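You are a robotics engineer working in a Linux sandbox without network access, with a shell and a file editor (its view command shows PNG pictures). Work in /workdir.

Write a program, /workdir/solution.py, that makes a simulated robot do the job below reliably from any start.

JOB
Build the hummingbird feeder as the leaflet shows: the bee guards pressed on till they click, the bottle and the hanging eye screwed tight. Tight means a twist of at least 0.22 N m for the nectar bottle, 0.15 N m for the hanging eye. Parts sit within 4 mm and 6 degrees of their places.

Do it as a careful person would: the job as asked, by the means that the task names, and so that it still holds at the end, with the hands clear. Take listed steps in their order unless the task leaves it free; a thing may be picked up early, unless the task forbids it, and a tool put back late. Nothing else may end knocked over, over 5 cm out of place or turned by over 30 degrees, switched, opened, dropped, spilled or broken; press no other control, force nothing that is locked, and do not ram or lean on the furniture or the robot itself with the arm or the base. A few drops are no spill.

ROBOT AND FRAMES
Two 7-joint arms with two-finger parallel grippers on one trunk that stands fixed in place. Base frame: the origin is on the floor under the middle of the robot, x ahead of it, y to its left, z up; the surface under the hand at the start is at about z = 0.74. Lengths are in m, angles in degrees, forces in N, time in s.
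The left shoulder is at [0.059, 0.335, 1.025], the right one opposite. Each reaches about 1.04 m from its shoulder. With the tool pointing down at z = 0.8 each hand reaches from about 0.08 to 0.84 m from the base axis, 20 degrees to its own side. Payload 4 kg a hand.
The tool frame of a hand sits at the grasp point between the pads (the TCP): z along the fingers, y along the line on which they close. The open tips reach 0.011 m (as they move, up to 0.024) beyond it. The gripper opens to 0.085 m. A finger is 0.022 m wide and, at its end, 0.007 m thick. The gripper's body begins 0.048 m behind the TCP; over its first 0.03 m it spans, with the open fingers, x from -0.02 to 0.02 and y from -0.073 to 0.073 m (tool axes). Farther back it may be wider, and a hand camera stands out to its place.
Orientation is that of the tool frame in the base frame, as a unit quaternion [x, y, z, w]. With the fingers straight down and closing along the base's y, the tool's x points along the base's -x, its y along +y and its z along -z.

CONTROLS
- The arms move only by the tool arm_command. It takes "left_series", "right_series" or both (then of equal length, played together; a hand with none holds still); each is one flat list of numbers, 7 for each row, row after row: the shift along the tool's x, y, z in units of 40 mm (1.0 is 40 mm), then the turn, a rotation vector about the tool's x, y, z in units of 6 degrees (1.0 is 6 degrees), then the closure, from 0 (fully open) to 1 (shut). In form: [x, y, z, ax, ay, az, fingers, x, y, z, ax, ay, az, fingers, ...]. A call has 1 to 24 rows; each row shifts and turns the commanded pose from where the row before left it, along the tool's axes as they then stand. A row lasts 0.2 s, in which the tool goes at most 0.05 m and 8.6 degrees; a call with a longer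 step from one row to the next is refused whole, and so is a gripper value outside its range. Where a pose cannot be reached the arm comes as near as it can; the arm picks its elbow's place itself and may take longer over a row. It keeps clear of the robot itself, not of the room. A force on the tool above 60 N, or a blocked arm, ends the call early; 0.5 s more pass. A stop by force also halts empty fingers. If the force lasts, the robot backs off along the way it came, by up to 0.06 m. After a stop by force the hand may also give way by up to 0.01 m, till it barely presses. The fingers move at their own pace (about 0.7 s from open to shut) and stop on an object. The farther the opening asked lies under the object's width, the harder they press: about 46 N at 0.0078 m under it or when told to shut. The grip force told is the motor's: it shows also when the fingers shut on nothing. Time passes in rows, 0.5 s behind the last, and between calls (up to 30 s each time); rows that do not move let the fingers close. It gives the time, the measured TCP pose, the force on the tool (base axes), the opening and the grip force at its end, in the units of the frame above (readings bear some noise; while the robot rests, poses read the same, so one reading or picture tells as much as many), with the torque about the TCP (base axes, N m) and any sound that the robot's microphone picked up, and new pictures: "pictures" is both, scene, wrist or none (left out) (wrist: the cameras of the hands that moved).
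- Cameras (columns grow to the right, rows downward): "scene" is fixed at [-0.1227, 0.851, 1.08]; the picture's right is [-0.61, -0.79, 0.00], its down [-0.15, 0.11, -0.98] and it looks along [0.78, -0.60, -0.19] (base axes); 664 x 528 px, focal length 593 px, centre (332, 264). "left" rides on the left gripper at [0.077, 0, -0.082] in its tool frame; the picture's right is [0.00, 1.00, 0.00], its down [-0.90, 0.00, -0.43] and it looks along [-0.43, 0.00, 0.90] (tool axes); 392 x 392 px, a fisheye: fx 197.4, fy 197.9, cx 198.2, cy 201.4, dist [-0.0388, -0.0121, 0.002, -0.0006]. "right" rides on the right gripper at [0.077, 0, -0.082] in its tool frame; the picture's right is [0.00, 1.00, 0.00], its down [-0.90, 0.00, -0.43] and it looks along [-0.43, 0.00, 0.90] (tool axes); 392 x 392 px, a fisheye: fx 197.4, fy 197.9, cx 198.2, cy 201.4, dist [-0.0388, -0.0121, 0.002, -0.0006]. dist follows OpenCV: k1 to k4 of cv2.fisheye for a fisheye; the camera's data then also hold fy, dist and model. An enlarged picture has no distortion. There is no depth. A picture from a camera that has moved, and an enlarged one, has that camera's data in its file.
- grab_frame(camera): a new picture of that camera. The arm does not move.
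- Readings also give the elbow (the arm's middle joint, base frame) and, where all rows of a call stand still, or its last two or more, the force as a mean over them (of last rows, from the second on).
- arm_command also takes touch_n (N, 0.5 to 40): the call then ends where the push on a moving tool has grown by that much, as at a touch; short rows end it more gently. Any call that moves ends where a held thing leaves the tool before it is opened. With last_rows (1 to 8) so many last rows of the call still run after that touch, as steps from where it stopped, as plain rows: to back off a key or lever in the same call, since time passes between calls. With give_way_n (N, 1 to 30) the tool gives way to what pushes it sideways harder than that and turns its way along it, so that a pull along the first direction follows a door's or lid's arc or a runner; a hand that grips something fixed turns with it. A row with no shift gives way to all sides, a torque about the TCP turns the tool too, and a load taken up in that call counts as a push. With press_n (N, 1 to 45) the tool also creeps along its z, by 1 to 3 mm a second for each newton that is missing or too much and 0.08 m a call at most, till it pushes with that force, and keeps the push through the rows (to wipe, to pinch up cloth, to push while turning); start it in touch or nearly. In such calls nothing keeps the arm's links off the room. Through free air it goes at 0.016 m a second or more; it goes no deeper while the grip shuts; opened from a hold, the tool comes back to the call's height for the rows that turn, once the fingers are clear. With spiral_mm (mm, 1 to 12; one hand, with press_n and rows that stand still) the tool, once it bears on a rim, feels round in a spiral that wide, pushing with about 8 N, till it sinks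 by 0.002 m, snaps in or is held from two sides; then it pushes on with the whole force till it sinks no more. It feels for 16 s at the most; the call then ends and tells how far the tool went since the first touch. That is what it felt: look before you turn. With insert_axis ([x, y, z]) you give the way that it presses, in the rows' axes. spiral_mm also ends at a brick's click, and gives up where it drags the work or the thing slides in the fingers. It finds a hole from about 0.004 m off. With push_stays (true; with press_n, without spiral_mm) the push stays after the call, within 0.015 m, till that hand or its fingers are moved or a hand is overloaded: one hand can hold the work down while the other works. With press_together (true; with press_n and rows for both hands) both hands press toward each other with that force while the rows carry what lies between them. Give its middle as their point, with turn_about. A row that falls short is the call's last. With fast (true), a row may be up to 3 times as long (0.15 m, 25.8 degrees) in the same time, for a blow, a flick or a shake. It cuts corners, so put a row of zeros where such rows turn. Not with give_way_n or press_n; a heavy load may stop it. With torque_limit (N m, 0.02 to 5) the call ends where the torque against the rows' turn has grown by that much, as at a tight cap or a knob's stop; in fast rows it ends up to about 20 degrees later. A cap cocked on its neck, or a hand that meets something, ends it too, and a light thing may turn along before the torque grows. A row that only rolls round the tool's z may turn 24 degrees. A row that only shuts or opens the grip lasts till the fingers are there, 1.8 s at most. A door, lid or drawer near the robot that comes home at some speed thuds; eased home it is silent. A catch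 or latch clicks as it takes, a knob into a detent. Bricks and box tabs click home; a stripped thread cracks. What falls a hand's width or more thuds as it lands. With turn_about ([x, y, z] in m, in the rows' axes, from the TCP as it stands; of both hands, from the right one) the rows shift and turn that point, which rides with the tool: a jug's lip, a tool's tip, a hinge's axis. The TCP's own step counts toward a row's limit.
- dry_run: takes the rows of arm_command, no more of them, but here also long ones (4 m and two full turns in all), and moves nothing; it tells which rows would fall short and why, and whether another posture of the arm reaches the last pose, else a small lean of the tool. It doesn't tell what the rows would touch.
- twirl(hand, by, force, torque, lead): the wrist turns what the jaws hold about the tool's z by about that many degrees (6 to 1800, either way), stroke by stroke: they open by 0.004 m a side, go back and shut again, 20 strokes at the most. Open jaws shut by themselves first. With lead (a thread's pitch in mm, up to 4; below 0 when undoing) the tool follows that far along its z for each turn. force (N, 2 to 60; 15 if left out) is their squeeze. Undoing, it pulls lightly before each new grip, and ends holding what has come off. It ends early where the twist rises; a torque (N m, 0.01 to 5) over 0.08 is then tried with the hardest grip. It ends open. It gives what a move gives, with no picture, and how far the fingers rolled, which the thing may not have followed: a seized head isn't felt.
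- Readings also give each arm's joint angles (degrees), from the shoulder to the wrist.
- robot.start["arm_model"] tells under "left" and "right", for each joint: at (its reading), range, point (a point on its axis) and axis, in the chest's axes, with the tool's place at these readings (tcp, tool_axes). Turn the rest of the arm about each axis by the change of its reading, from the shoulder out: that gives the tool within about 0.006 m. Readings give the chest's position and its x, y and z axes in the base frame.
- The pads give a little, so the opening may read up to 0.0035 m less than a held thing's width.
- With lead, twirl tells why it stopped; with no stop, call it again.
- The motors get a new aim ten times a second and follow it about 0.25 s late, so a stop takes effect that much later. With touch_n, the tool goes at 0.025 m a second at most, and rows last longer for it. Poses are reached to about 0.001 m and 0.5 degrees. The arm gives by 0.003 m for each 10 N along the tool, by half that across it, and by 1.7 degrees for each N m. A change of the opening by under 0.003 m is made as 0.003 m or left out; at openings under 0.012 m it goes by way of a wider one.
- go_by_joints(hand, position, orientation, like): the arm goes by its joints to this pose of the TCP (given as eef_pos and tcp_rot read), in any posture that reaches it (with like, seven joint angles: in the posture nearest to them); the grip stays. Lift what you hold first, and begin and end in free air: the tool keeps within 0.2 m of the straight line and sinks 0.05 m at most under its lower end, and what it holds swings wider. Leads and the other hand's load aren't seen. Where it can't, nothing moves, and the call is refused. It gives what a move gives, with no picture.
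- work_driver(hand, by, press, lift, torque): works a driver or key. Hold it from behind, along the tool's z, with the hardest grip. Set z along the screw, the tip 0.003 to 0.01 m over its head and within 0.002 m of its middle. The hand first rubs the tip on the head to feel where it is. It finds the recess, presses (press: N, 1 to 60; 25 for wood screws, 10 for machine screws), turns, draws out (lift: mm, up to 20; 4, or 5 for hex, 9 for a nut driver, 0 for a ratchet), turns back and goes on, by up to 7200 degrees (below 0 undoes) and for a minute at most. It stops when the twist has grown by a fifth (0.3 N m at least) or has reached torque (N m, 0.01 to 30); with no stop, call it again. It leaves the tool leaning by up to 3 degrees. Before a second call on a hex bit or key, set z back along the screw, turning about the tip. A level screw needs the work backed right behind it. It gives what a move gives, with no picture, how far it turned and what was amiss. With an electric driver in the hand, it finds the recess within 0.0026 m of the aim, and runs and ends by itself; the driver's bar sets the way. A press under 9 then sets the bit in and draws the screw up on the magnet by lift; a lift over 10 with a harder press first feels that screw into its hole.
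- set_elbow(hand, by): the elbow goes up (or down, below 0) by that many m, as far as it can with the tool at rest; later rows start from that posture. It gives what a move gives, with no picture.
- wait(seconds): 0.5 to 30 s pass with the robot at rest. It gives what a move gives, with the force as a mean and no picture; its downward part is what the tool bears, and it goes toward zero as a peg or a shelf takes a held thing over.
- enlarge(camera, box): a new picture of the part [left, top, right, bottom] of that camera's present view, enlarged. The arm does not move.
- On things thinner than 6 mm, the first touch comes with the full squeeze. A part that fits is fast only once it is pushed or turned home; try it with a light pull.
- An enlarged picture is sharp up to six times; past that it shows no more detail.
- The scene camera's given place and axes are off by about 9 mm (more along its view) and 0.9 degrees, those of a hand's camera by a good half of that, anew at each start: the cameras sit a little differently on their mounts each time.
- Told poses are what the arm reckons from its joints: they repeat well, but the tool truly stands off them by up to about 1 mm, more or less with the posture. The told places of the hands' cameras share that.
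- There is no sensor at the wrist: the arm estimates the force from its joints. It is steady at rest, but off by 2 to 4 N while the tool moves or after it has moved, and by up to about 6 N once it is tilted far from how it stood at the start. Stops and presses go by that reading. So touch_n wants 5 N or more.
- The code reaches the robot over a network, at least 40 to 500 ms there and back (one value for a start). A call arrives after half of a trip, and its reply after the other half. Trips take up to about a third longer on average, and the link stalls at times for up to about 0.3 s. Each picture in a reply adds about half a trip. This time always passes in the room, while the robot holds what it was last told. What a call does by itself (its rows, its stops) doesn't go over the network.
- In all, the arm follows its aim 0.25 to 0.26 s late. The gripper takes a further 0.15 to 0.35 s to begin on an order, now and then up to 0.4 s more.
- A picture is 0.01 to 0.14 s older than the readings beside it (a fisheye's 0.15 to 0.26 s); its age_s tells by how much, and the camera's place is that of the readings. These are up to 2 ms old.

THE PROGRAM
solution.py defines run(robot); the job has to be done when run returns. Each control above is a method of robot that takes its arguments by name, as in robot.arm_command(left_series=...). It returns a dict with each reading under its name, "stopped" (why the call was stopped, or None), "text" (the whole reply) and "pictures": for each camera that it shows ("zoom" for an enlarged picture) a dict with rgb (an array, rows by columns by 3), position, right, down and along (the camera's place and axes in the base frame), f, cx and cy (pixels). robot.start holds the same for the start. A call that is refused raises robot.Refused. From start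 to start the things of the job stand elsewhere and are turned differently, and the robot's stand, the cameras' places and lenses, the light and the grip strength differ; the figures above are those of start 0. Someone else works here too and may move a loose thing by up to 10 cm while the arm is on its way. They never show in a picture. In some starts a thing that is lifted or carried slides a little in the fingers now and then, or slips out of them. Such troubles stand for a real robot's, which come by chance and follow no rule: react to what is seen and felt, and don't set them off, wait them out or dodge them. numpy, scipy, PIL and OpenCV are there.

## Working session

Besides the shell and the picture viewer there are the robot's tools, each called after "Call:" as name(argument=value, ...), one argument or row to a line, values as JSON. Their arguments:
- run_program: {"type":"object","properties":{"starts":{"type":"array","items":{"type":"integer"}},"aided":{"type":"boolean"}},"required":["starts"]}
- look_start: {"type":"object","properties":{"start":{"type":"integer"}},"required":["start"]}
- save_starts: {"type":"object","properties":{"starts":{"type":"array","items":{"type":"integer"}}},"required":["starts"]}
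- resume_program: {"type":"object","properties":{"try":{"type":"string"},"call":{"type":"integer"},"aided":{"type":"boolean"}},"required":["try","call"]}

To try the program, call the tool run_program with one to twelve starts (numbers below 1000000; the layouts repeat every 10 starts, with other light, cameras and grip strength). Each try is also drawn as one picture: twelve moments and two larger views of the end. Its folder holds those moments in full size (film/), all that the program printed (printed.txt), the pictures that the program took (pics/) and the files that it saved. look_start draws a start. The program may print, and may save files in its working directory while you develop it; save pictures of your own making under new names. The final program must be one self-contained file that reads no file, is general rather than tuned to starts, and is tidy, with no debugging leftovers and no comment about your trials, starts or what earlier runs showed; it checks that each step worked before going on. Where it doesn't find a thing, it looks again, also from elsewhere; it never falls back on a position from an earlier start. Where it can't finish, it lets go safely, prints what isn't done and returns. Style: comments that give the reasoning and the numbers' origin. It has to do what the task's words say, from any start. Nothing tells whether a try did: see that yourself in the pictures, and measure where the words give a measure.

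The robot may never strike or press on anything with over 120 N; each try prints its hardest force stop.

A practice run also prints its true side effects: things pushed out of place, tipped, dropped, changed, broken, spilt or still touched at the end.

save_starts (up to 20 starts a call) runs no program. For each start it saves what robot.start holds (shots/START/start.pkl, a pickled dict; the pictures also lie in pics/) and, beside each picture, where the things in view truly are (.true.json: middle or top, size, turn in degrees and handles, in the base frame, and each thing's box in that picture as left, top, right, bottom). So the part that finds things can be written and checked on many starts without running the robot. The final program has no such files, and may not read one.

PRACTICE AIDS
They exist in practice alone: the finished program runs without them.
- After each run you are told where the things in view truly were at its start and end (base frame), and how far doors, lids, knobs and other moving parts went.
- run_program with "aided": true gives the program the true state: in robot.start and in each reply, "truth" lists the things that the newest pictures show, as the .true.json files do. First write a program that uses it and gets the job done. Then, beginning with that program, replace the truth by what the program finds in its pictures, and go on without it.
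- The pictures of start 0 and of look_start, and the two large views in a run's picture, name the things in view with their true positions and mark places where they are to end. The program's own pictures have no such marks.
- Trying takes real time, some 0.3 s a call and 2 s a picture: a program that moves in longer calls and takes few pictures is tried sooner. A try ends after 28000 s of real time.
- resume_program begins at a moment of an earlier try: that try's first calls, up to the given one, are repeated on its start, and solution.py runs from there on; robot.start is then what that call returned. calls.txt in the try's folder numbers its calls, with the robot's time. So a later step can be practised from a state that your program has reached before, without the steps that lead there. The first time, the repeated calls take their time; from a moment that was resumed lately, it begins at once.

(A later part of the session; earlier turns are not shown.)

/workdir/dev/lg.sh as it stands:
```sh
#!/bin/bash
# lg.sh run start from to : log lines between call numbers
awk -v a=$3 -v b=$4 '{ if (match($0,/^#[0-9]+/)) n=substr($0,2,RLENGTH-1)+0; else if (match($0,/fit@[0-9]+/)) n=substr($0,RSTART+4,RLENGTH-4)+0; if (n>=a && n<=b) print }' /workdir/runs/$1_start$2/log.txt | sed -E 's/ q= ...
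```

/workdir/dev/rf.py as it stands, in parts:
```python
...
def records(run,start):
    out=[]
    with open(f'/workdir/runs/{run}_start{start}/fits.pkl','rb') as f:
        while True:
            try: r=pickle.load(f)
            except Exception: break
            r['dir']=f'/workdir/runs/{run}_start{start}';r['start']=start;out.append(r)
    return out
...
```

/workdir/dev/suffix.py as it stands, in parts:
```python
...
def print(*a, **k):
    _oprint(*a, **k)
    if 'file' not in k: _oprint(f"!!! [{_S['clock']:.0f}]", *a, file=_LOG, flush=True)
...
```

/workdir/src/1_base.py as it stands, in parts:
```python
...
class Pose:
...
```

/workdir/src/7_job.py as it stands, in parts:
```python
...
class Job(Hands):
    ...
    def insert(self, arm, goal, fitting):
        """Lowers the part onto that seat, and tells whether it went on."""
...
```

View /tmp/m1.png

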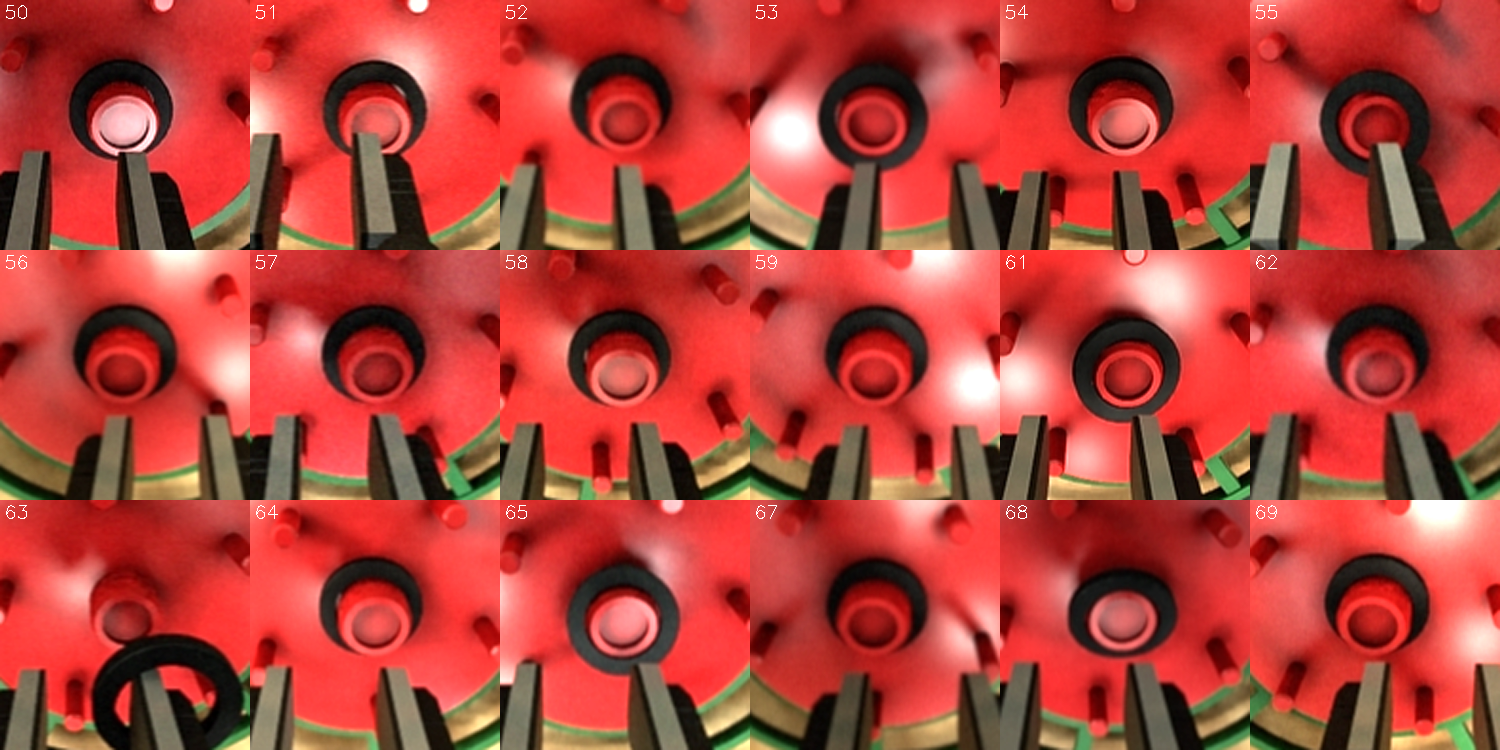

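```bash
cd /workdir; export OMP_NUM_THREADS=1 OPENBLAS_NUM_THREADS=1; awk '/^#[0-9]+/{n=$1} /^!!!/{print n,$0}' runs/013_start68/log.txt | cut -c1-150; grep -n "PARTS" runs/013_start68/log.txt | cut -c1-330 | head -7; dev/lg.sh 013 68 84 135 165 | grep -v "GO \|relax"
```

```text
#70 !!! [108] perch ring: its spokes are not in line with the posts
#96 !!! [140] perch ring: the perch ring looks different each time
#235 !!! [320] flower: the flower is not where it was seen
#253 !!! [349] flower: stopped in row 8 (right hand): the held thing left the tool; the commanded pose is now the measured one
#440 !!! [619] bee guard: stopped in row 8 (right hand): the held thing left the tool; the commanded pose is now the measured one
#554 !!! [769] bee guard: it cannot be brought to the feeder
#642 !!! [907] bee guard: it cannot be brought to the feeder
#726 !!! [1038] bee guard: it cannot be brought to the feeder
#816 !!! [1199] bee guard: it cannot be brought to the feeder
#829 !!! [1222] bee guard: the fingers missed the nectar bottle
#842 !!! [1240] bee guard: the fingers missed the nectar bottle
#855 !!! [1262] bee guard: the fingers missed the nectar bottle
#868 !!! [1283] bee guard: the fingers missed the nectar bottle
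#877 !!! [1297] Not done: bee guard, nectar bottle, ant moat, hanging eye
59:   PARTS 16 flo(544,122) gas(554,390) flo(569,53) bot(751,-1/90) eye(691,-160/105) flo(764,-162) moa(584,-166) gua(506,-210) gua(718,-247) gua(638,-262) gua(560,-296) flo(653,-414) gua(815,-326) flo(877,-252) rin(718,418)
89:   PARTS 16 flo(544,122) gas(554,390) flo(569,53) bot(751,-1/90) eye(691,-160/105) flo(764,-162) moa(584,-166) gua(506,-210) gua(718,-247) gua(638,-262) gua(560,-296) flo(653,-414) gua(815,-326) flo(877,-252) rin(713,185^)
114:   PARTS 17 flo(544,122) gas(554,390) flo(569,53) bot(751,-1/90) eye(691,-160/105) flo(764,-162) moa(584,-166) gua(506,-210) gua(718,-247) gua(638,-262) gua(560,-296) flo(653,-414) gua(815,-326) flo(877,-252) rin(713,184^) flo(453,49/180)
247:   PARTS 16 bot(751,-1/90) eye(691,-160/105) moa(584,-166) gua(506,-210) gua(718,-247) gua(638,-262) gua(560,-296) flo(653,-414) gua(815,-326) flo(877,-252)
262:   PARTS 17 bot(751,-1/90) eye(690,-166/105) moa(584,-166) gua(506,-210) gua(718,-247) gua(638,-262) gua(560,-296) gua(815,-326) flo(877,-252) gua(668,-242) flo(583,-238)
442:   PARTS 15 bot(751,-1/90) eye(690,-166/105) moa(584,-166)
521:   PARTS 17 bot(751,-1/90) eye(691,-163/105) moa(595,-23) gua(708,-168) gua(695,-188/90)
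   fit@84 identify RING s=0.80 n=324 c=715.0,185.7,754.5 lean=0 yaw=11.4 moved=1.6,1.1,0.0 fish TRUE d=1.0,1.7,-0.5 z=0.755 tilt=0 dyaw=0
   plan l perch ring at 715,186,754 style=(0, 0, 0) side=29 cost=0.98 -> seat 713,184,748
   fit@87 locate BASE s=0.53 n=140 c=713.1,186.7,767.0 lean=0 yaw=12.8 moved=-0.0,3.0,0.0 fish TRUE d=0.1,4.7,0.0 z=0.767 tilt=0 dyaw=1
   fit@89 identify RING s=0.81 n=325 c=713.4,184.1,754.5 lean=0 yaw=11.5 moved=-1.5,-1.6,0.0 fish TRUE d=-0.6,0.1,-0.5 z=0.755 tilt=0 dyaw=0
   plan l perch ring at 713,184,754 style=(10, 0, 1) side=-79 cost=1.32 -> seat 713,187,748
   fit@92 locate BASE s=0.73 n=139 c=712.6,183.4,767.0 lean=0 yaw=11.9 moved=-0.5,-3.3,0.0 fish TRUE d=-0.4,1.4,0.0 z=0.767 tilt=0 dyaw=-0
   fit@94 identify RING s=0.81 n=308 c=714.6,185.7,754.5 lean=0 yaw=11.4 moved=1.1,1.6,0.0 fish TRUE d=0.6,1.7,-0.5 z=0.755 tilt=0 dyaw=0
   plan l perch ring at 715,186,754 style=(0, 0, 0) side=29 cost=1.27 -> seat 713,183,748
   fit@97 locate BASE s=0.55 n=138 c=713.1,186.2,767.0 lean=0 yaw=13.0 moved=0.5,2.8,0.0 fish TRUE d=0.1,4.2,0.0 z=0.767 tilt=0 dyaw=1
   fit@99 identify RING s=0.84 n=328 c=713.3,184.2,754.5 lean=0 yaw=11.6 moved=-1.2,-1.5,0.0 fish TRUE d=-0.7,0.2,-0.5 z=0.755 tilt=0 dyaw=1
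   plan l perch ring at 713,184,754 style=(0, 0, 1) side=-78 cost=1.30 -> seat 713,186,748
!!! [140] perch ring: the perch ring looks different each time
   fit@102 locate BASE s=0.40 n=323 c=714.6,185.0,767.0 lean=0 yaw=12.6 moved=1.6,-1.2,0.0 TRUE d=1.6,3.0,0.0 z=0.767 tilt=0 dyaw=1
#104 [147] recover>overlook>track>go>glide l n=5 p=680.9,192.8,959.5 yaw=-13 tilt=24.9 F=0.7,-0.9,2.6 Tz=0.03 w=20.4 gf=0  
   fit@105 locate BASE s=0.50 n=101 c=710.4,183.3,767.0 lean=0 yaw=15.5 moved=-2.7,-2.9,0.0 TRUE d=-2.6,1.3,0.0 z=0.767 tilt=0 dyaw=4
   fit@106 locate BASE s=0.20 n=275 c=709.4,183.1,767.0 lean=0 yaw=10.6 moved=-0.9,-0.2,0.0 TRUE d=-3.6,1.1,0.0 z=0.767 tilt=0 dyaw=-1
   PARTS 17 flo(544,122) gas(554,390) flo(569,53) bot(751,-1/90) eye(691,-160/105) flo(764,-162) moa(584,-166) gua(506,-210) gua(718,-247) gua(638,-262) gua(560,-296
=== fit_ring after call 106 at 147 s
   plan l perch ring at 713,184,754 style=(0, 0, 0) side=30 cost=2.10 -> seat 710,183,748
   fit@109 locate BASE s=0.55 n=139 c=713.7,186.4,767.0 lean=0 yaw=13.6 moved=3.3,3.1,0.0 fish TRUE d=0.7,4.4,0.0 z=0.767 tilt=0 dyaw=2
   fit@111 identify RING s=0.84 n=331 c=713.5,184.0,754.5 lean=0 yaw=11.6 moved=0.2,-0.2,0.0 fish TRUE d=-0.5,-0.0,-0.5 z=0.755 tilt=0 dyaw=1
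   plan l perch ring at 714,184,754 style=(0, 0, 1) side=-78 cost=1.13 -> seat 714,186,748
   fit@114 locate BASE s=0.72 n=148 c=713.2,183.9,767.0 lean=0 yaw=12.5 moved=-0.5,-2.5,0.0 fish TRUE d=0.2,1.9,0.0 z=0.767 tilt=0 dyaw=1
   fit@116 identify RING s=0.81 n=334 c=714.6,186.0,754.5 lean=0 yaw=11.5 moved=1.1,2.0,0.0 fish TRUE d=0.6,2.0,-0.5 z=0.755 tilt=0 dyaw=0
   plan l perch ring at 715,186,754 style=(0, 0, 1) side=-79 cost=1.44 -> seat 713,184,748
#118 [164] take>close>feel l n=13 p=619.1,167.0,775.9 yaw=-79 tilt=-0.2 F=1.0,0.6,3.9 Tz=0.23 w=20.4 gf=0  
#119 [165] take>close>grip l n=1 p=619.0,166.8,776.2 yaw=-79 tilt=-0.2 F=1.4,-0.2,3.8 Tz=0.17 w=7.6 gf=36  
   fit@122 locate BASE s=0.81 n=139 c=714.2,185.2,767.0 lean=0 yaw=12.9 moved=1.0,1.3,0.0 fish TRUE d=-0.8,0.2,0.0 z=0.767 tilt=0 dyaw=1
   fit@123 line_up RING s=0.84 n=327 c=713.6,185.6,807.9 lean=1 yaw=13.9 moved=0.5,2.0,-0.2 fish TRUE d=0.6,1.6,-1.1 z=0.809 tilt=0 dyaw=-0
   fit@124 line_up POSTS s=0.77 n=52 c=713.9,185.2,792.0 lean=0 yaw=12.2 moved=-0.4,-0.1,0.0 fish TRUE d=-1.1,0.2,25.0 z=0.767 tilt=0 dyaw=0
#125 [171] insert>glide l n=4 p=617.8,165.9,802.7 yaw=-79 tilt=-0.4 F=0.8,-0.8,0.5 Tz=0.07 w=7.6 gf=36  
#126 [172] insert>glide l n=2 p=616.5,165.1,800.6 yaw=-79 tilt=-0.3 F=0.2,0.6,1.4 Tz=0.12 w=7.6 gf=36  
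#127 [173] insert>glide l n=2 p=616.7,164.7,798.2 yaw=-79 tilt=-0.3 F=1.3,0.9,3.8 Tz=0.10 w=7.6 gf=36  
#128 [176] insert>feel l n=8 p=617.6,163.7,775.0 yaw=-79 tilt=-0.3 F=-0.4,0.2,2.2 Tz=0.21 w=7.6 gf=36 TOUCH 
#130 [178] let_go>grip l n=1 p=618.4,163.6,774.7 yaw=-80 tilt=-0.3 F=0.4,1.5,1.5 Tz=0.02 w=20.4 gf=0  
#131 [179] let_go>glide l n=2 p=618.2,163.5,815.3 yaw=-80 tilt=-0.2 F=0.8,-0.5,2.7 Tz=0.32 w=20.4 gf=0  
#133 [183] travel>go>glide l n=12 p=682.3,192.5,879.2 yaw=-13 tilt=24.9 F=0.1,-0.2,2.3 Tz=-0.07 w=20.4 gf=0  
   fit@134 locate RING s=0.89 n=490 c=715.0,183.3,754.5 lean=0 yaw=12.3 moved=0.7,-2.0,0.0 TRUE d=-0.0,1.3,-0.5 z=0.755 tilt=0 dyaw=0
   fit@135 fit_ring RING s=0.88 n=494 c=714.8,183.3,754.5 lean=0 yaw=12.3 moved=-0.1,0.0,0.0 TRUE d=-0.2,1.3,-0.5 z=0.755 tilt=0 dyaw=0
   fit@135 fit_ring POSTS s=0.88 n=91 c=714.8,184.9,792.0 lean=0 yaw=12.3 moved=-0.1,1.7,0.0 TRUE d=0.8,0.9,25.0 z=0.767 tilt=0 dyaw=0
=== fit_gasket after call 135 at 183 s
```

```bash
cd /workdir; export OMP_NUM_THREADS=1 OPENBLAS_NUM_THREADS=1; grep "MOUNT" runs/013_start68/log.txt; dev/lg.sh 013 68 49 72 185 | grep -v "relax"; python3 dev/rf.py 013 4 390 68:69:RING 68:70:POSTS 68:102:BASE 68:106:BASE 68:135:POSTS 68:109:BASE 68:111:RING 68:114:BASE
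```

```text
   MOUNT right 3.37,1.31,-1.59,0.31,0.50,0.47
   MOUNT left -3.37,-1.81,2.89,-0.18,-0.22,-0.85
   fit@49 calibrate FLOWER s=0.94 n=166 c=542.4,124.4,750.4 lean=0 yaw=-17.2 moved=-1.1,2.1,3.4 TRUE d=1.4,4.4,3.4 z=0.747 tilt=0 dyaw=-0
   fit@49 calibrate FLOWER s=0.95 n=166 c=541.7,120.5,747.0 lean=0 yaw=-16.3 moved=0.0,0.0,0.0 TRUE d=0.7,0.5,0.0 z=0.747 tilt=0 dyaw=1
   fit@49 calibrate FLOWER s=0.94 n=165 c=541.8,120.5,747.0 lean=0 yaw=-16.3 moved=-0.0,0.0,0.0 TRUE d=0.8,0.5,0.0 z=0.747 tilt=0 dyaw=1
   fit@49 calibrate FLOWER s=0.93 n=163 c=541.8,120.5,747.0 lean=0 yaw=-16.3 moved=-0.0,-0.0,0.0 TRUE d=0.8,0.5,0.0 z=0.747 tilt=0 dyaw=1
   MOUNT left -3.37,-1.81,2.89,-0.18,-0.22,-0.85
   PARTS 16 flo(544,122) gas(554,390) flo(569,53) bot(751,-1/90) eye(691,-160/105) flo(764,-162) moa(584,-166) gua(506,-210) gua(718,-247) gua(638,-262) gua(560,-296) flo(653,-414) gua(
=== fit_ring after call 49 at 74 s
   plan l perch ring at 718,418,746 style=(0, 0, 0) side=68 cost=0.65 -> seat 715,184,748
#51 [82] take>GO l n=10 p=626.0,455.6,827.3 yaw=68 tilt=0.2 F=0.4,-1.1,1.7 Tz=0.06 w=21.6 gf=0  
   fit@53 identify RING s=0.84 n=326 c=715.8,414.8,746.5 lean=0 yaw=-22.2 moved=-2.0,-3.2,0.0 fish TRUE d=-0.2,-0.2,-0.5 z=0.747 tilt=0 dyaw=-0
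   plan l perch ring at 716,415,746 style=(0, 0, 0) side=68 cost=0.25 -> seat 715,184,748
#54 [85] take>close>GO l n=2 p=625.4,451.3,827.9 yaw=68 tilt=-0.1 F=1.0,0.3,1.1 Tz=-0.14 w=21.6 gf=0  
#55 [88] take>close>feel l n=13 p=625.2,451.5,768.6 yaw=68 tilt=0.4 F=-0.3,1.6,1.8 Tz=0.06 w=21.6 gf=0  
#56 [90] take>close>grip l n=1 p=625.0,451.2,768.7 yaw=68 tilt=0.2 F=0.1,1.1,0.6 Tz=0.15 w=7.6 gf=36  
#58 [93] line_up>GO l n=9 p=663.6,266.5,831.1 yaw=31 tilt=0.0 F=0.9,-0.6,0.8 Tz=0.20 w=7.6 gf=36  
   fit@59 locate BASE s=0.68 n=125 c=714.1,184.4,767.0 lean=0 yaw=14.1 moved=-0.7,0.1,0.0 fish TRUE d=0.1,4.4,0.0 z=0.767 tilt=0 dyaw=1
   fit@60 line_up RING s=0.88 n=308 c=713.7,182.8,806.9 lean=0 yaw=-59.4 moved=-0.8,-0.4,-1.7 fish TRUE d=-0.3,-0.2,-2.1 z=0.809 tilt=0 dyaw=1
   fit@61 line_up POSTS s=0.52 n=50 c=714.5,184.4,792.0 lean=0 yaw=13.9 moved=0.4,0.1,0.0 fish TRUE d=0.5,4.4,25.0 z=0.767 tilt=0 dyaw=1
#62 [96] insert>glide l n=4 p=661.9,267.6,805.1 yaw=32 tilt=0.1 F=-0.2,0.5,1.0 Tz=0.15 w=7.2 gf=36  
#63 [97] insert>glide l n=2 p=662.8,267.5,803.0 yaw=32 tilt=0.1 F=0.1,0.1,2.0 Tz=0.11 w=7.2 gf=35  
#64 [98] insert>glide l n=2 p=662.6,267.6,801.4 yaw=32 tilt=0.1 F=1.3,0.4,2.4 Tz=0.13 w=7.2 gf=36  
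#65 [101] insert>feel l n=8 p=663.1,267.9,776.1 yaw=32 tilt=0.3 F=0.4,0.0,0.6 Tz=0.11 w=7.6 gf=36 TOUCH 
#67 [104] let_go>grip l n=1 p=663.1,267.8,776.1 yaw=32 tilt=0.3 F=0.5,-0.1,0.6 Tz=0.11 w=20.4 gf=0  
#68 [105] let_go>glide l n=2 p=663.1,267.7,816.8 yaw=32 tilt=0.4 F=1.0,0.2,3.0 Tz=0.08 w=20.4 gf=0  
#70 [108] travel>go>glide l n=9 p=681.5,191.2,878.9 yaw=-13 tilt=24.5 F=2.2,-0.7,1.3 Tz=-0.11 w=20.4 gf=0  
   fit@71 locate RING s=0.71 n=486 c=713.3,184.6,754.5 lean=0 yaw=-75.9 moved=-0.8,0.2,0.0 TRUE d=-0.7,0.6,-0.5 z=0.755 tilt=0 dyaw=-15
   fit@72 fit_ring RING s=0.71 n=488 c=713.4,184.6,754.5 lean=0 yaw=-76.7 moved=0.1,-0.0,0.0 TRUE d=-0.6,0.6,-0.5 z=0.755 tilt=0 dyaw=-16
   fit@72 fit_ring POSTS s=0.85 n=91 c=714.0,183.0,792.0 lean=0 yaw=12.6 moved=0.7,-1.5,0.0 TRUE d=1.0,1.0,25.0 z=0.767 tilt=0 dyaw=1
!!! [108] perch ring: its spokes are not in line with the postsTraceback (most recent call last):
  File "/workdir/dev/rf.py", line 60, in <module>
    ims.append(picture(f'/workdir/runs/{sys.argv[1]}_start{s}',int(n))['rgb']);continue
               ~~~~~~~^^^^^^^^^^^^^^^^^^^^^^^^^^^^^^^^^^^^^^^^^^^^^^^^
  File "/workdir/dev/rf.py", line 20, in picture
    f=index(d)[n]
      ~~~~~~~~^^^
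KeyError: 69
```

View /tmp/m1.png

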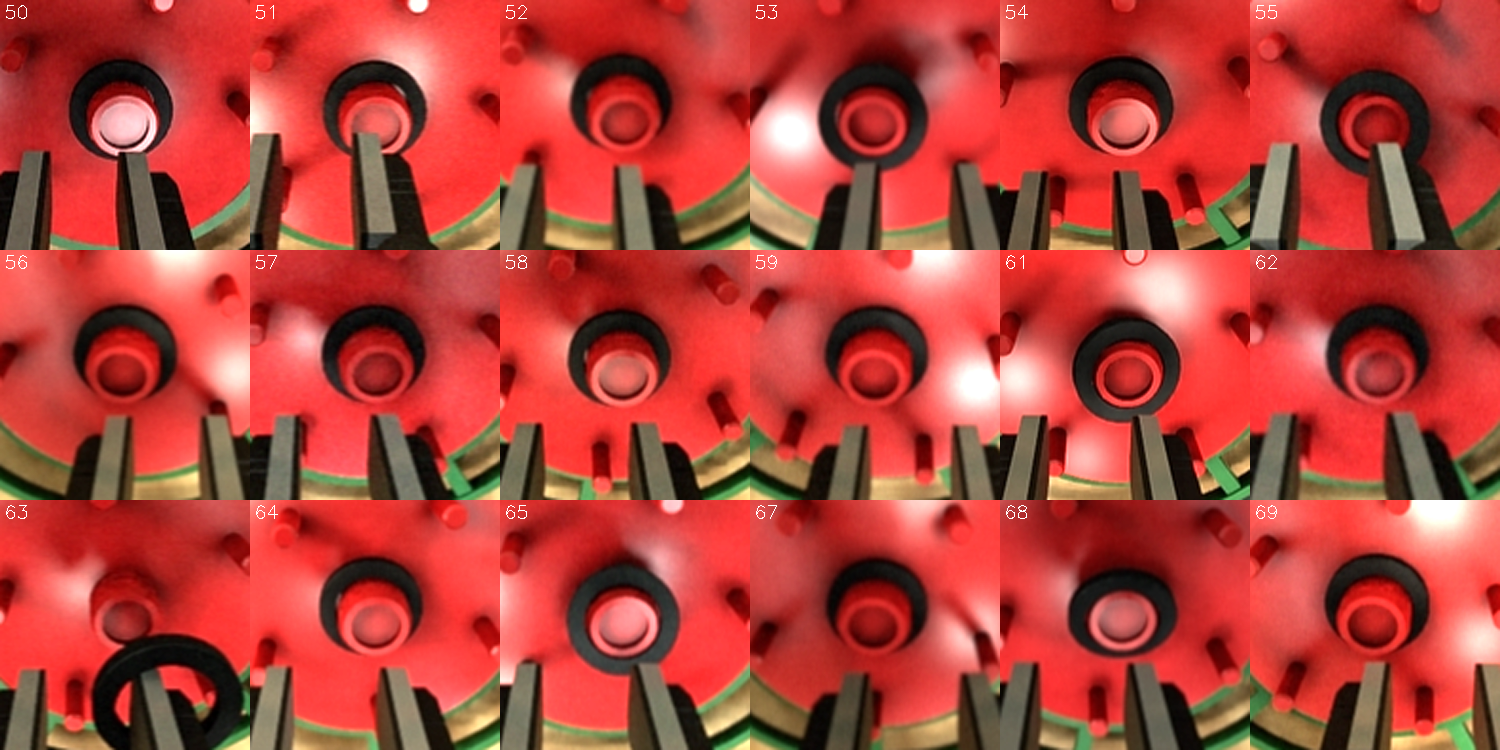

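```bash
cd /workdir; export OMP_NUM_THREADS=1 OPENBLAS_NUM_THREADS=1; python3 dev/rf.py 013 4 390 68:71:RING 68:72:POSTS 68:102:BASE 68:106:BASE 68:59:BASE 68:109:BASE 68:111:RING 68:114:BASE
```

```text
(no output)
```

View /tmp/m1.png

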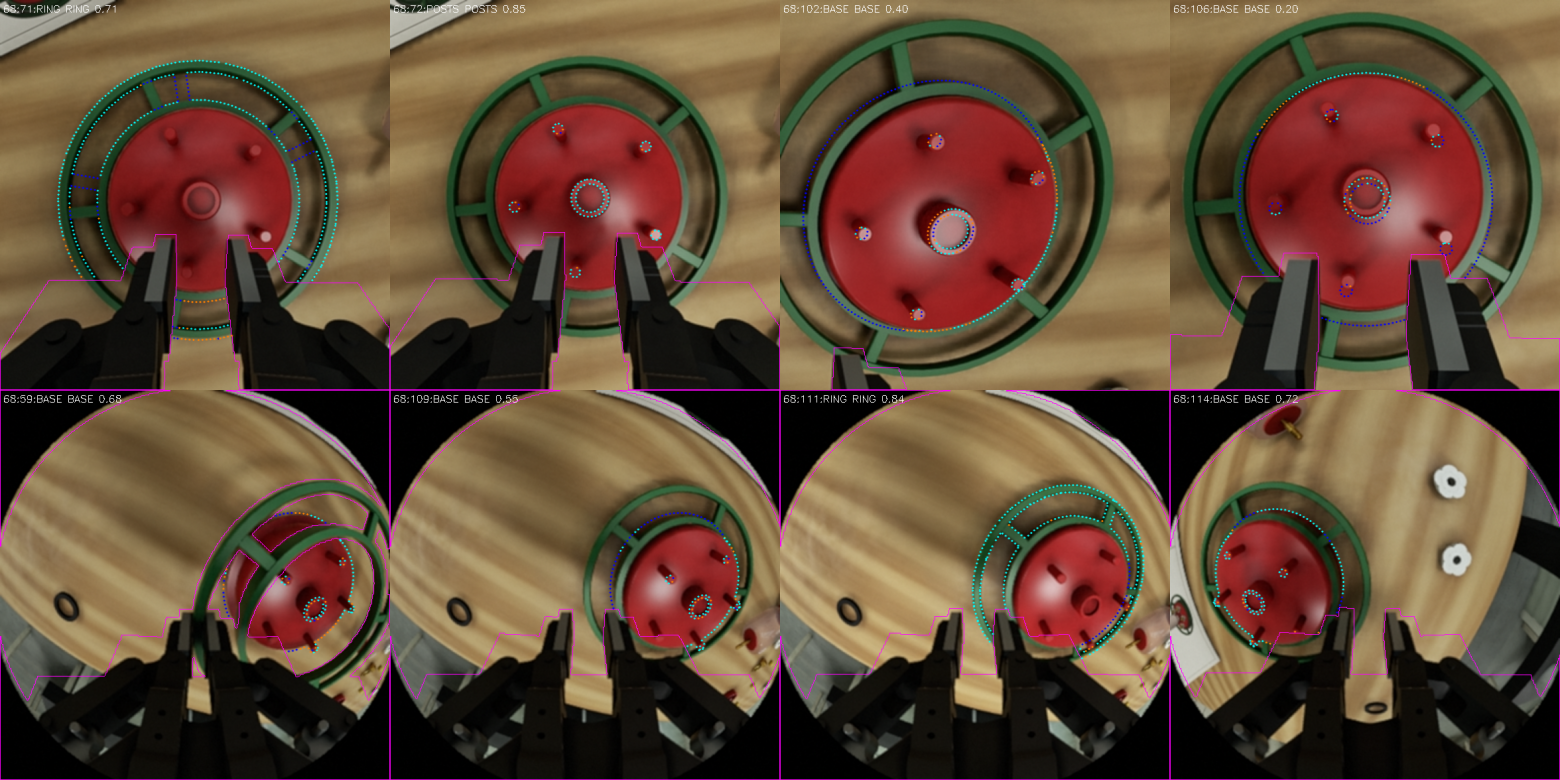

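```bash
cd /workdir; export OMP_NUM_THREADS=1 OPENBLAS_NUM_THREADS=1; dev/lg.sh 013 68 432 560 165 | grep -v "GO \|relax\|let_go\|set_down\|close>" | head -60;  dev/lg.sh 013 68 817 829 175 | grep -v "relax"
```

```text
#432 [606] take>travel>park>go>glide l n=14 p=399.0,559.3,1002.0 yaw=20 tilt=-0.1 F=0.0,-0.2,1.3 Tz=-0.19 w=25.2 gf=0  
   fit@436 identify GUARD s=0.94 n=170 c=814.2,-325.4,747.5 lean=0 yaw=0.0 moved=-0.6,1.1,0.0 TRUE d=0.2,-0.4,0.5 z=0.747 tilt=0 dyaw=-11
   plan r bee guard at 814,-325,747 style=(28, 0, 0) side=0 cost=0.96 -> table 595,-25,740
!!! [619] bee guard: stopped in row 8 (right hand): the held thing left the tool; the commanded pose is now the measured one
#445 [627] recover>overlook>travel>park>go>glide r n=15 p=399.9,-561.2,998.6 yaw=-20 tilt=0.2 F=0.1,-1.3,1.4 Tz=0.08 w=30.0 gf=0  
   PARTS 15 bot(751,-1/90) eye(690,-166/105) moa(584,-166)
=== fit_guard after call 449 at 632 s
#465 [647] find>travel>park>go>glide l n=7 p=399.3,560.0,999.4 yaw=21 tilt=0.2 F=2.5,-0.4,1.0 Tz=0.01 w=25.2 gf=0  
   plan r ant moat at 584,-166,750 style=(28, 0, 0) side=0 cost=1.12 -> table 595,-25,740
   fit@483 identify MOAT s=0.89 n=434 c=583.7,-165.3,750.0 lean=0 yaw=0.0 moved=-0.5,0.5,0.0 TRUE d=0.7,0.7,0.0 z=0.75 tilt=0 dyaw=-23
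   plan r ant moat at 584,-165,750 style=(28, 0, 0) side=0 cost=0.65 -> table 595,-25,740
   plan r ant moat at 595,-25,750 style=(28, 0, 0) side=0 cost=0.38 -> table 595,-25,740
   fit@495 identify MOAT s=0.89 n=433 c=594.9,-24.3,750.0 lean=0 yaw=0.0 moved=-0.5,-0.5,0.0 TRUE d=0.9,0.7,0.0 z=0.75 tilt=0 dyaw=-26
   plan r ant moat at 595,-24,750 style=(28, 0, 0) side=0 cost=0.38 -> table 595,-25,740
   plan r ant moat at 595,-25,750 style=(28, 0, 0) side=-10 cost=0.94 -> table 595,-25,740
   fit@507 identify MOAT s=0.89 n=437 c=597.7,-24.3,750.0 lean=0 yaw=0.0 moved=-0.5,-0.4,0.0 TRUE d=0.7,0.7,0.0 z=0.75 tilt=0 dyaw=26
   plan r ant moat at 598,-24,750 style=(28, 0, 0) side=0 cost=0.47 -> table 595,-25,740
   plan r ant moat at 595,-25,750 style=(28, 0, 0) side=0 cost=0.38 -> table 595,-25,740
   fit@520 identify MOAT s=0.89 n=434 c=595.9,-24.5,750.0 lean=0 yaw=0.0 moved=-0.5,-0.4,0.0 TRUE d=0.9,0.5,0.0 z=0.75 tilt=0 dyaw=26
   plan r ant moat at 596,-25,750 style=(28, 0, 0) side=0 cost=0.37 -> table 595,-25,740
   plan r ant moat at 595,-25,750 style=(20, 0, 0) side=60 cost=0.75 -> table 595,-25,740
   fit@532 identify MOAT s=0.89 n=430 c=594.7,-23.8,750.0 lean=0 yaw=0.0 moved=-0.1,-0.4,0.0 TRUE d=-0.3,1.2,0.0 z=0.75 tilt=0 dyaw=-34
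   plan r ant moat at 595,-24,750 style=(28, 0, 0) side=60 cost=0.42 -> table 595,-25,740
   plan r ant moat at 595,-25,750 style=(28, 0, 0) side=40 cost=0.38 -> table 595,-25,740
   fit@545 identify MOAT s=0.86 n=439 c=594.9,-24.3,750.0 lean=0 yaw=0.0 moved=-0.1,-0.7,0.0 TRUE d=-0.1,0.7,0.0 z=0.75 tilt=0 dyaw=-14
   plan r ant moat at 595,-24,750 style=(28, 0, 1) side=45 cost=0.46 -> table 595,-25,740
!!! [769] bee guard: it cannot be brought to the feeder
#556 [774] recover>overlook>travel>park>go>glide r n=17 p=399.8,-559.8,1001.0 yaw=-20 tilt=-0.1 F=0.4,-0.9,0.9 Tz=-0.17 w=70.4 gf=0  
   PARTS 17 bot(751,-1/90) eye(691,-163/105) moa(595,-23) gua(708,-168) gua(695,-188/90)
=== fit_guard after call 560 at 778 s
   plan r bee guard at 695,-188,748 style=(45, 0, 1) side=93 cost=7.31 -> table 602,-148,748
#818 [1204] recover>overlook>travel>park>go>glide r n=17 p=401.9,-559.5,1001.2 yaw=-20 tilt=-0.1 F=-0.1,-0.2,1.2 Tz=-0.01 w=69.6 gf=0  
#820 [1208] recover>overlook>GO l n=16 p=585.1,7.6,932.3 yaw=-74 tilt=25.0 F=-0.2,1.7,-0.2 Tz=-0.15 w=79.6 gf=0  
   PARTS 18 bot(625,455) eye(689,-166/105) moa(595,-25) gua(708,-168) gua(695,-188) bot(596,-23)
=== fit_guard after call 822 at 1208 s
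   plan l nectar bottle at 596,-23,812 style=(32, 0, 0) side=-60 cost=2.48 -> table 595,635,740
#824 [1213] relocate>take>GO l n=5 p=593.0,-17.1,912.5 yaw=-60 tilt=31.8 F=2.3,2.0,0.1 Tz=-0.57 w=79.6 gf=0  
   fit@826 identify BOTTLE s=0.14 n=321 c=597.8,-2.1,769.0 lean=90 yaw=-89.6 moved=76.0,90.5,0.0 TRUE d=-28.2,-458.1,-43.0 z=0.812 tilt=0 dyaw=23
   fit@826 identify CAP s=0.84 n=61 c=599.0,-26.9,855.0 lean=0 yaw=0.0 moved=3.3,-4.3,0.0 TRUE d=-27.0,-482.9,43.0 z=0.812 tilt=0 dyaw=-31
   plan l nectar bottle at 599,-27,812 style=(32, 0, 0) side=-60 cost=1.66 -> table 595,635,740
#827 [1216] relocate>take>close>GO l n=2 p=596.2,-21.5,911.5 yaw=-60 tilt=32.1 F=3.2,2.9,1.8 Tz=-0.43 w=79.6 gf=0  
#828 [1220] relocate>take>close>feel l n=13 p=597.1,-22.4,852.5 yaw=-60 tilt=32.0 F=2.0,1.3,0.1 Tz=-0.15 w=79.6 gf=0  
#829 [1222] relocate>take>close>grip l n=1 p=597.1,-22.3,852.9 yaw=-60 tilt=32.0 F=2.0,1.3,0.1 Tz=-0.15 w=0.0 gf=29  
!!! [1222] bee guard: the fingers missed the nectar bottle
```

```bash
cd /workdir; export OMP_NUM_THREADS=1 OPENBLAS_NUM_THREADS=1; dev/lg.sh 013 68 437 449 200; dev/lg.sh 013 68 560 816 165 | grep -E "plan|!!!|identify (EYE|GUARD)|PARTS" | awk '!seen[$0]++' | cut -c1-150| head -50; python3 - <<'E'
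import sys; sys.path.insert(0,'/workdir/dev')
from rf import *
R=[r for r in records('013',68) if 440<r['n']<830 and r['shape'] in('GUARD','EYE','CAP') and 'recognise' in r['chain'] and r['support']>0.4]
for r in R[:40]: print(r['n'],r['shape'],round(r['support'],2),np.round(Pose(*r['pose'])(globals()[r['shape']].middle)*1e3),round(Pose(*r['pose']).lean),end=' | ')
E
```

```text
#437 [615] take>close>feel r n=13 p=808.1,-325.4,769.2 yaw=0 tilt=28.1 F=-0.4,0.3,1.2 Tz=-0.05 w=29.6 gf=0  
#438 [617] take>close>grip r n=1 p=808.2,-325.4,769.6 yaw=-0 tilt=28.2 F=-0.7,-0.5,1.0 Tz=0.01 w=15.2 gf=35  
#440 [619] set_down>GO r n=13 p=672.5,-139.5,830.1 yaw=-0 tilt=28.4 F=-1.3,-1.0,0.9 Tz=0.12 w=0.0 gf=29  ['stopped in row 8 (right hand): the held thing left the tool; the commanded pose is now the me
!!! [619] bee guard: stopped in row 8 (right hand): the held thing left the tool; the commanded pose is now the measured one
#441 [620] recover>free>let_go>relax r n=1 p=672.5,-139.5,830.1 yaw=-0 tilt=28.2 F=-0.9,-1.2,1.3 Tz=0.19 w=0.0 gf=30  
#442 [622] recover>free>let_go>grip r n=1 p=672.5,-139.5,830.1 yaw=-0 tilt=28.2 F=-0.9,-1.2,1.3 Tz=0.20 w=30.0 gf=0  
#443 [623] recover>free>let_go>glide r n=2 p=673.0,-139.3,870.6 yaw=-0 tilt=28.2 F=-0.4,-0.4,0.1 Tz=-0.03 w=30.0 gf=0  
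#445 [627] recover>overlook>travel>park>go>glide r n=15 p=399.9,-561.2,998.6 yaw=-20 tilt=0.2 F=0.1,-1.3,1.4 Tz=0.08 w=30.0 gf=0  
#447 [632] recover>overlook>GO l n=20 p=646.4,-119.6,930.8 yaw=-38 tilt=24.8 F=0.7,1.9,1.8 Tz=-0.12 w=25.2 gf=0  
   PARTS 15 bot(751,-1/90) eye(690,-166/105) moa(584,-166)
=== fit_guard after call 449 at 632 s
   fit@566 identify GUARD s=0.72 n=164 c=694.6,-187.6,747.5 lean=0 yaw=0.0 moved=-0.5,0.4,0.0 TRUE d=-1.4,1.4,-0.5 z=0.748 tilt=180 dyaw=-31
   fit@566 identify GUARD s=0.69 n=186 c=694.4,-188.0,747.6 lean=90 yaw=-136.0 moved=12.2,5.3,0.0 TRUE d=-1.6,1.0,-0.4 z=0.748 tilt=180 dyaw=-23
   fit@566 identify GUARD s=0.72 n=184 c=694.8,-187.7,747.7 lean=155 yaw=-46.3 moved=5.1,-1.9,0.0 TRUE d=-1.2,1.3,-0.3 z=0.748 tilt=180 dyaw=-5
   plan r ant moat at 595,-23,750 style=(28, 0, 0) side=60 cost=1.05 -> table 595,-25,740
   plan r ant moat at 594,-23,750 style=(28, 0, 0) side=60 cost=0.43 -> table 595,-25,740
   plan r ant moat at 595,-25,750 style=(28, 0, 0) side=20 cost=0.37 -> table 595,-25,740
   plan r ant moat at 595,-24,750 style=(28, 0, 1) side=15 cost=0.53 -> table 595,-25,740
   plan r ant moat at 595,-25,750 style=(28, 0, 0) side=65 cost=1.15 -> table 595,-25,740
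   plan r ant moat at 595,-22,750 style=(28, 0, 0) side=60 cost=0.57 -> table 595,-25,740
   plan r ant moat at 595,-25,750 style=(28, 0, 0) side=40 cost=0.42 -> table 595,-25,740
   plan r ant moat at 595,-24,750 style=(36, 0, 1) side=45 cost=0.50 -> table 595,-25,740
   plan r ant moat at 595,-25,750 style=(28, 0, 1) side=20 cost=0.44 -> table 595,-25,740
   plan r ant moat at 595,-24,750 style=(36, 0, 1) side=15 cost=0.51 -> table 595,-85,740
   plan r ant moat at 595,-85,750 style=(28, 0, 1) side=20 cost=0.66 -> table 595,-25,740
   plan r ant moat at 596,-84,750 style=(28, 0, 1) side=15 cost=0.59 -> table 595,-25,740
!!! [907] bee guard: it cannot be brought to the feeder
   PARTS 17 bot(751,-1/90) eye(689,-166/105) moa(596,-23) gua(708,-168) gua(695,-188)
   plan r ant moat at 596,-23,750 style=(28, 0, 0) side=0 cost=1.04 -> table 595,-85,740
   plan r ant moat at 596,-23,750 style=(28, 0, 0) side=0 cost=0.43 -> table 595,-25,740
   plan r ant moat at 595,-25,750 style=(28, 0, 0) side=20 cost=0.35 -> table 595,-25,740
   plan r ant moat at 596,-24,750 style=(28, 0, 1) side=15 cost=0.49 -> table 595,-25,740
   plan r ant moat at 595,-25,750 style=(28, 0, 0) side=-5 cost=1.00 -> table 595,-25,740
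   plan r ant moat at 595,-24,750 style=(28, 0, 1) side=-15 cost=0.49 -> table 595,-25,740
   plan r ant moat at 595,-25,750 style=(28, 0, 1) side=-0 cost=0.43 -> table 595,-25,740
   plan r ant moat at 595,-25,750 style=(28, 0, 0) side=0 cost=0.53 -> table 595,-25,740
   plan r ant moat at 595,-25,750 style=(28, 0, 0) side=40 cost=0.52 -> table 595,-25,740
   plan r ant moat at 595,-25,750 style=(28, 0, 1) side=45 cost=0.42 -> table 595,-25,740
   plan r ant moat at 595,-25,750 style=(28, 0, 1) side=20 cost=0.52 -> table 595,-25,740
   plan r ant moat at 595,-24,750 style=(28, 0, 1) side=15 cost=0.36 -> table 595,-25,740
!!! [1038] bee guard: it cannot be brought to the feeder
   PARTS 17 bot(751,-1/90) eye(689,-166/105) moa(595,-22) gua(708,-168) gua(695,-188)
   plan l ant moat at 595,-22,750 style=(28, 0, 1) side=-45 cost=1.32 -> table 625,395,740
   plan l ant moat at 595,-23,750 style=(28, 0, 1) side=-45 cost=0.81 -> table 595,5,740
   plan r ant moat at 595,5,750 style=(28, 0, 0) side=45 cost=1.01 -> table 595,-25,740
   plan r ant moat at 595,5,750 style=(36, 0, 1) side=45 cost=0.55 -> table 595,-25,740
   plan l nectar bottle at 751,-1,769 style=(45, 0, 1) side=-41 cost=2.45 -> table 595,515,740
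   plan l nectar bottle at 751,-3,769 style=(45, 0, 1) side=-42 cost=1.46 -> table 625,455,740
   plan r ant moat at 595,-25,750 style=(20, 0, 1) side=0 cost=1.22 -> table 595,-25,740
   plan r ant moat at 595,-22,750 style=(28, 0, 0) side=0 cost=0.81 -> table 595,-25,740
   plan r ant moat at 595,-25,750 style=(28, 0, 0) side=80 cost=0.74 -> table 595,-25,740
   plan r ant moat at 595,-23,750 style=(20, 0, 1) side=75 cost=0.65 -> table 595,-25,740
   plan r ant moat at 595,-25,750 style=(10, 0, 1) side=-20 cost=0.87 -> table 595,-25,740
   plan r ant moat at 594,-23,750 style=(10, 0, 1) side=-15 cost=0.88 -> table 595,-25,740
!!! [1199] bee guard: it cannot be brought to the feeder
448 EYE 0.82 [ 690. -166.  747.] 105 | 449 GUARD 0.63 [ 697. -184.  747.] 0 | 449 GUARD 0.57 [ 697. -185.  748.] 90 | 449 GUARD 0.57 [ 693. -184.  748.] 155 | 455 EYE 0.43 [ 695. -170.  747.] 105 | 455 GUARD 0.64 [ 696. -173.  747.] 0 | 455 GUARD 0.88 [ 697. -174.  748.] 90 | 470 EYE 0.73 [ 690. -167.  747.] 105 | 470 EYE 0.71 [ 685. -168.  761.] 0 | 472 EYE 0.6 [734. 242. 777.] 105 | 472 EYE 0.46 [693. 131. 747.] 105 | 472 EYE 0.64 [ 690. -169.  761.] 0 | 475 EYE 0.68 [ 692. -170.  747.] 105 | 475 EYE 0.72 [ 697. -188.  761.] 0 | 476 EYE 0.48 [ 701. -170.  747.] 105 | 476 EYE 0.79 [ 696. -189.  761.] 0 | 476 GUARD 0.88 [ 708. -168.  747.] 0 | 482 GUARD 0.69 [ 697. -187.  747.] 0 | 482 GUARD 0.85 [ 695. -188.  748.] 90 | 494 EYE 0.41 [681. 125. 747.] 105 | 494 GUARD 0.52 [690. 126. 747.] 0 | 494 GUARD 0.55 [689. 124. 748.] 90 | 519 GUARD 0.45 [689. 125. 747.] 0 | 519 GUARD 0.48 [693. 125. 748.] 90 | 544 EYE 0.53 [ 683. -160.  747.] 105 | 544 EYE 0.51 [ 681. -162.  761.] 0 | 559 EYE 0.79 [ 691. -163.  747.] 105 | 560 EYE 0.43 [ 702. -172.  747.] 105 | 560 EYE 0.44 [ 688. -164.  761.] 0 | 565 EYE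 0.79 [ 689. -166.  747.] 105 | 569 GUARD 0.46 [637. 157. 747.] 0 | 569 GUARD 0.46 [631. 163. 748.] 90 | 569 GUARD 0.47 [636. 155. 748.] 155 | 619 EYE 0.66 [ 689. -163.  747.] 105 | 619 EYE 0.57 [ 685. -163.  761.] 0 | 632 EYE 0.54 [ 687. -170.  747.] 105 | 632 EYE 0.52 [ 682. -167.  761.] 0 | 648 EYE 0.54 [ 688. -167.  747.] 105 | 648 EYE 0.62 [ 691. -165.  761.] 0 | 653 GUARD 0.43 [692. 127. 747.] 0 | 
```

```bash
cd /workdir; export OMP_NUM_THREADS=1 OPENBLAS_NUM_THREADS=1; python3 dev/rf.py 013 3 500 68:448:EYE 68:566:GUARD 68:476:GUARD 68:565:EYE 68:821:CAP 68:826:CAP
```

```text
(no output)
```

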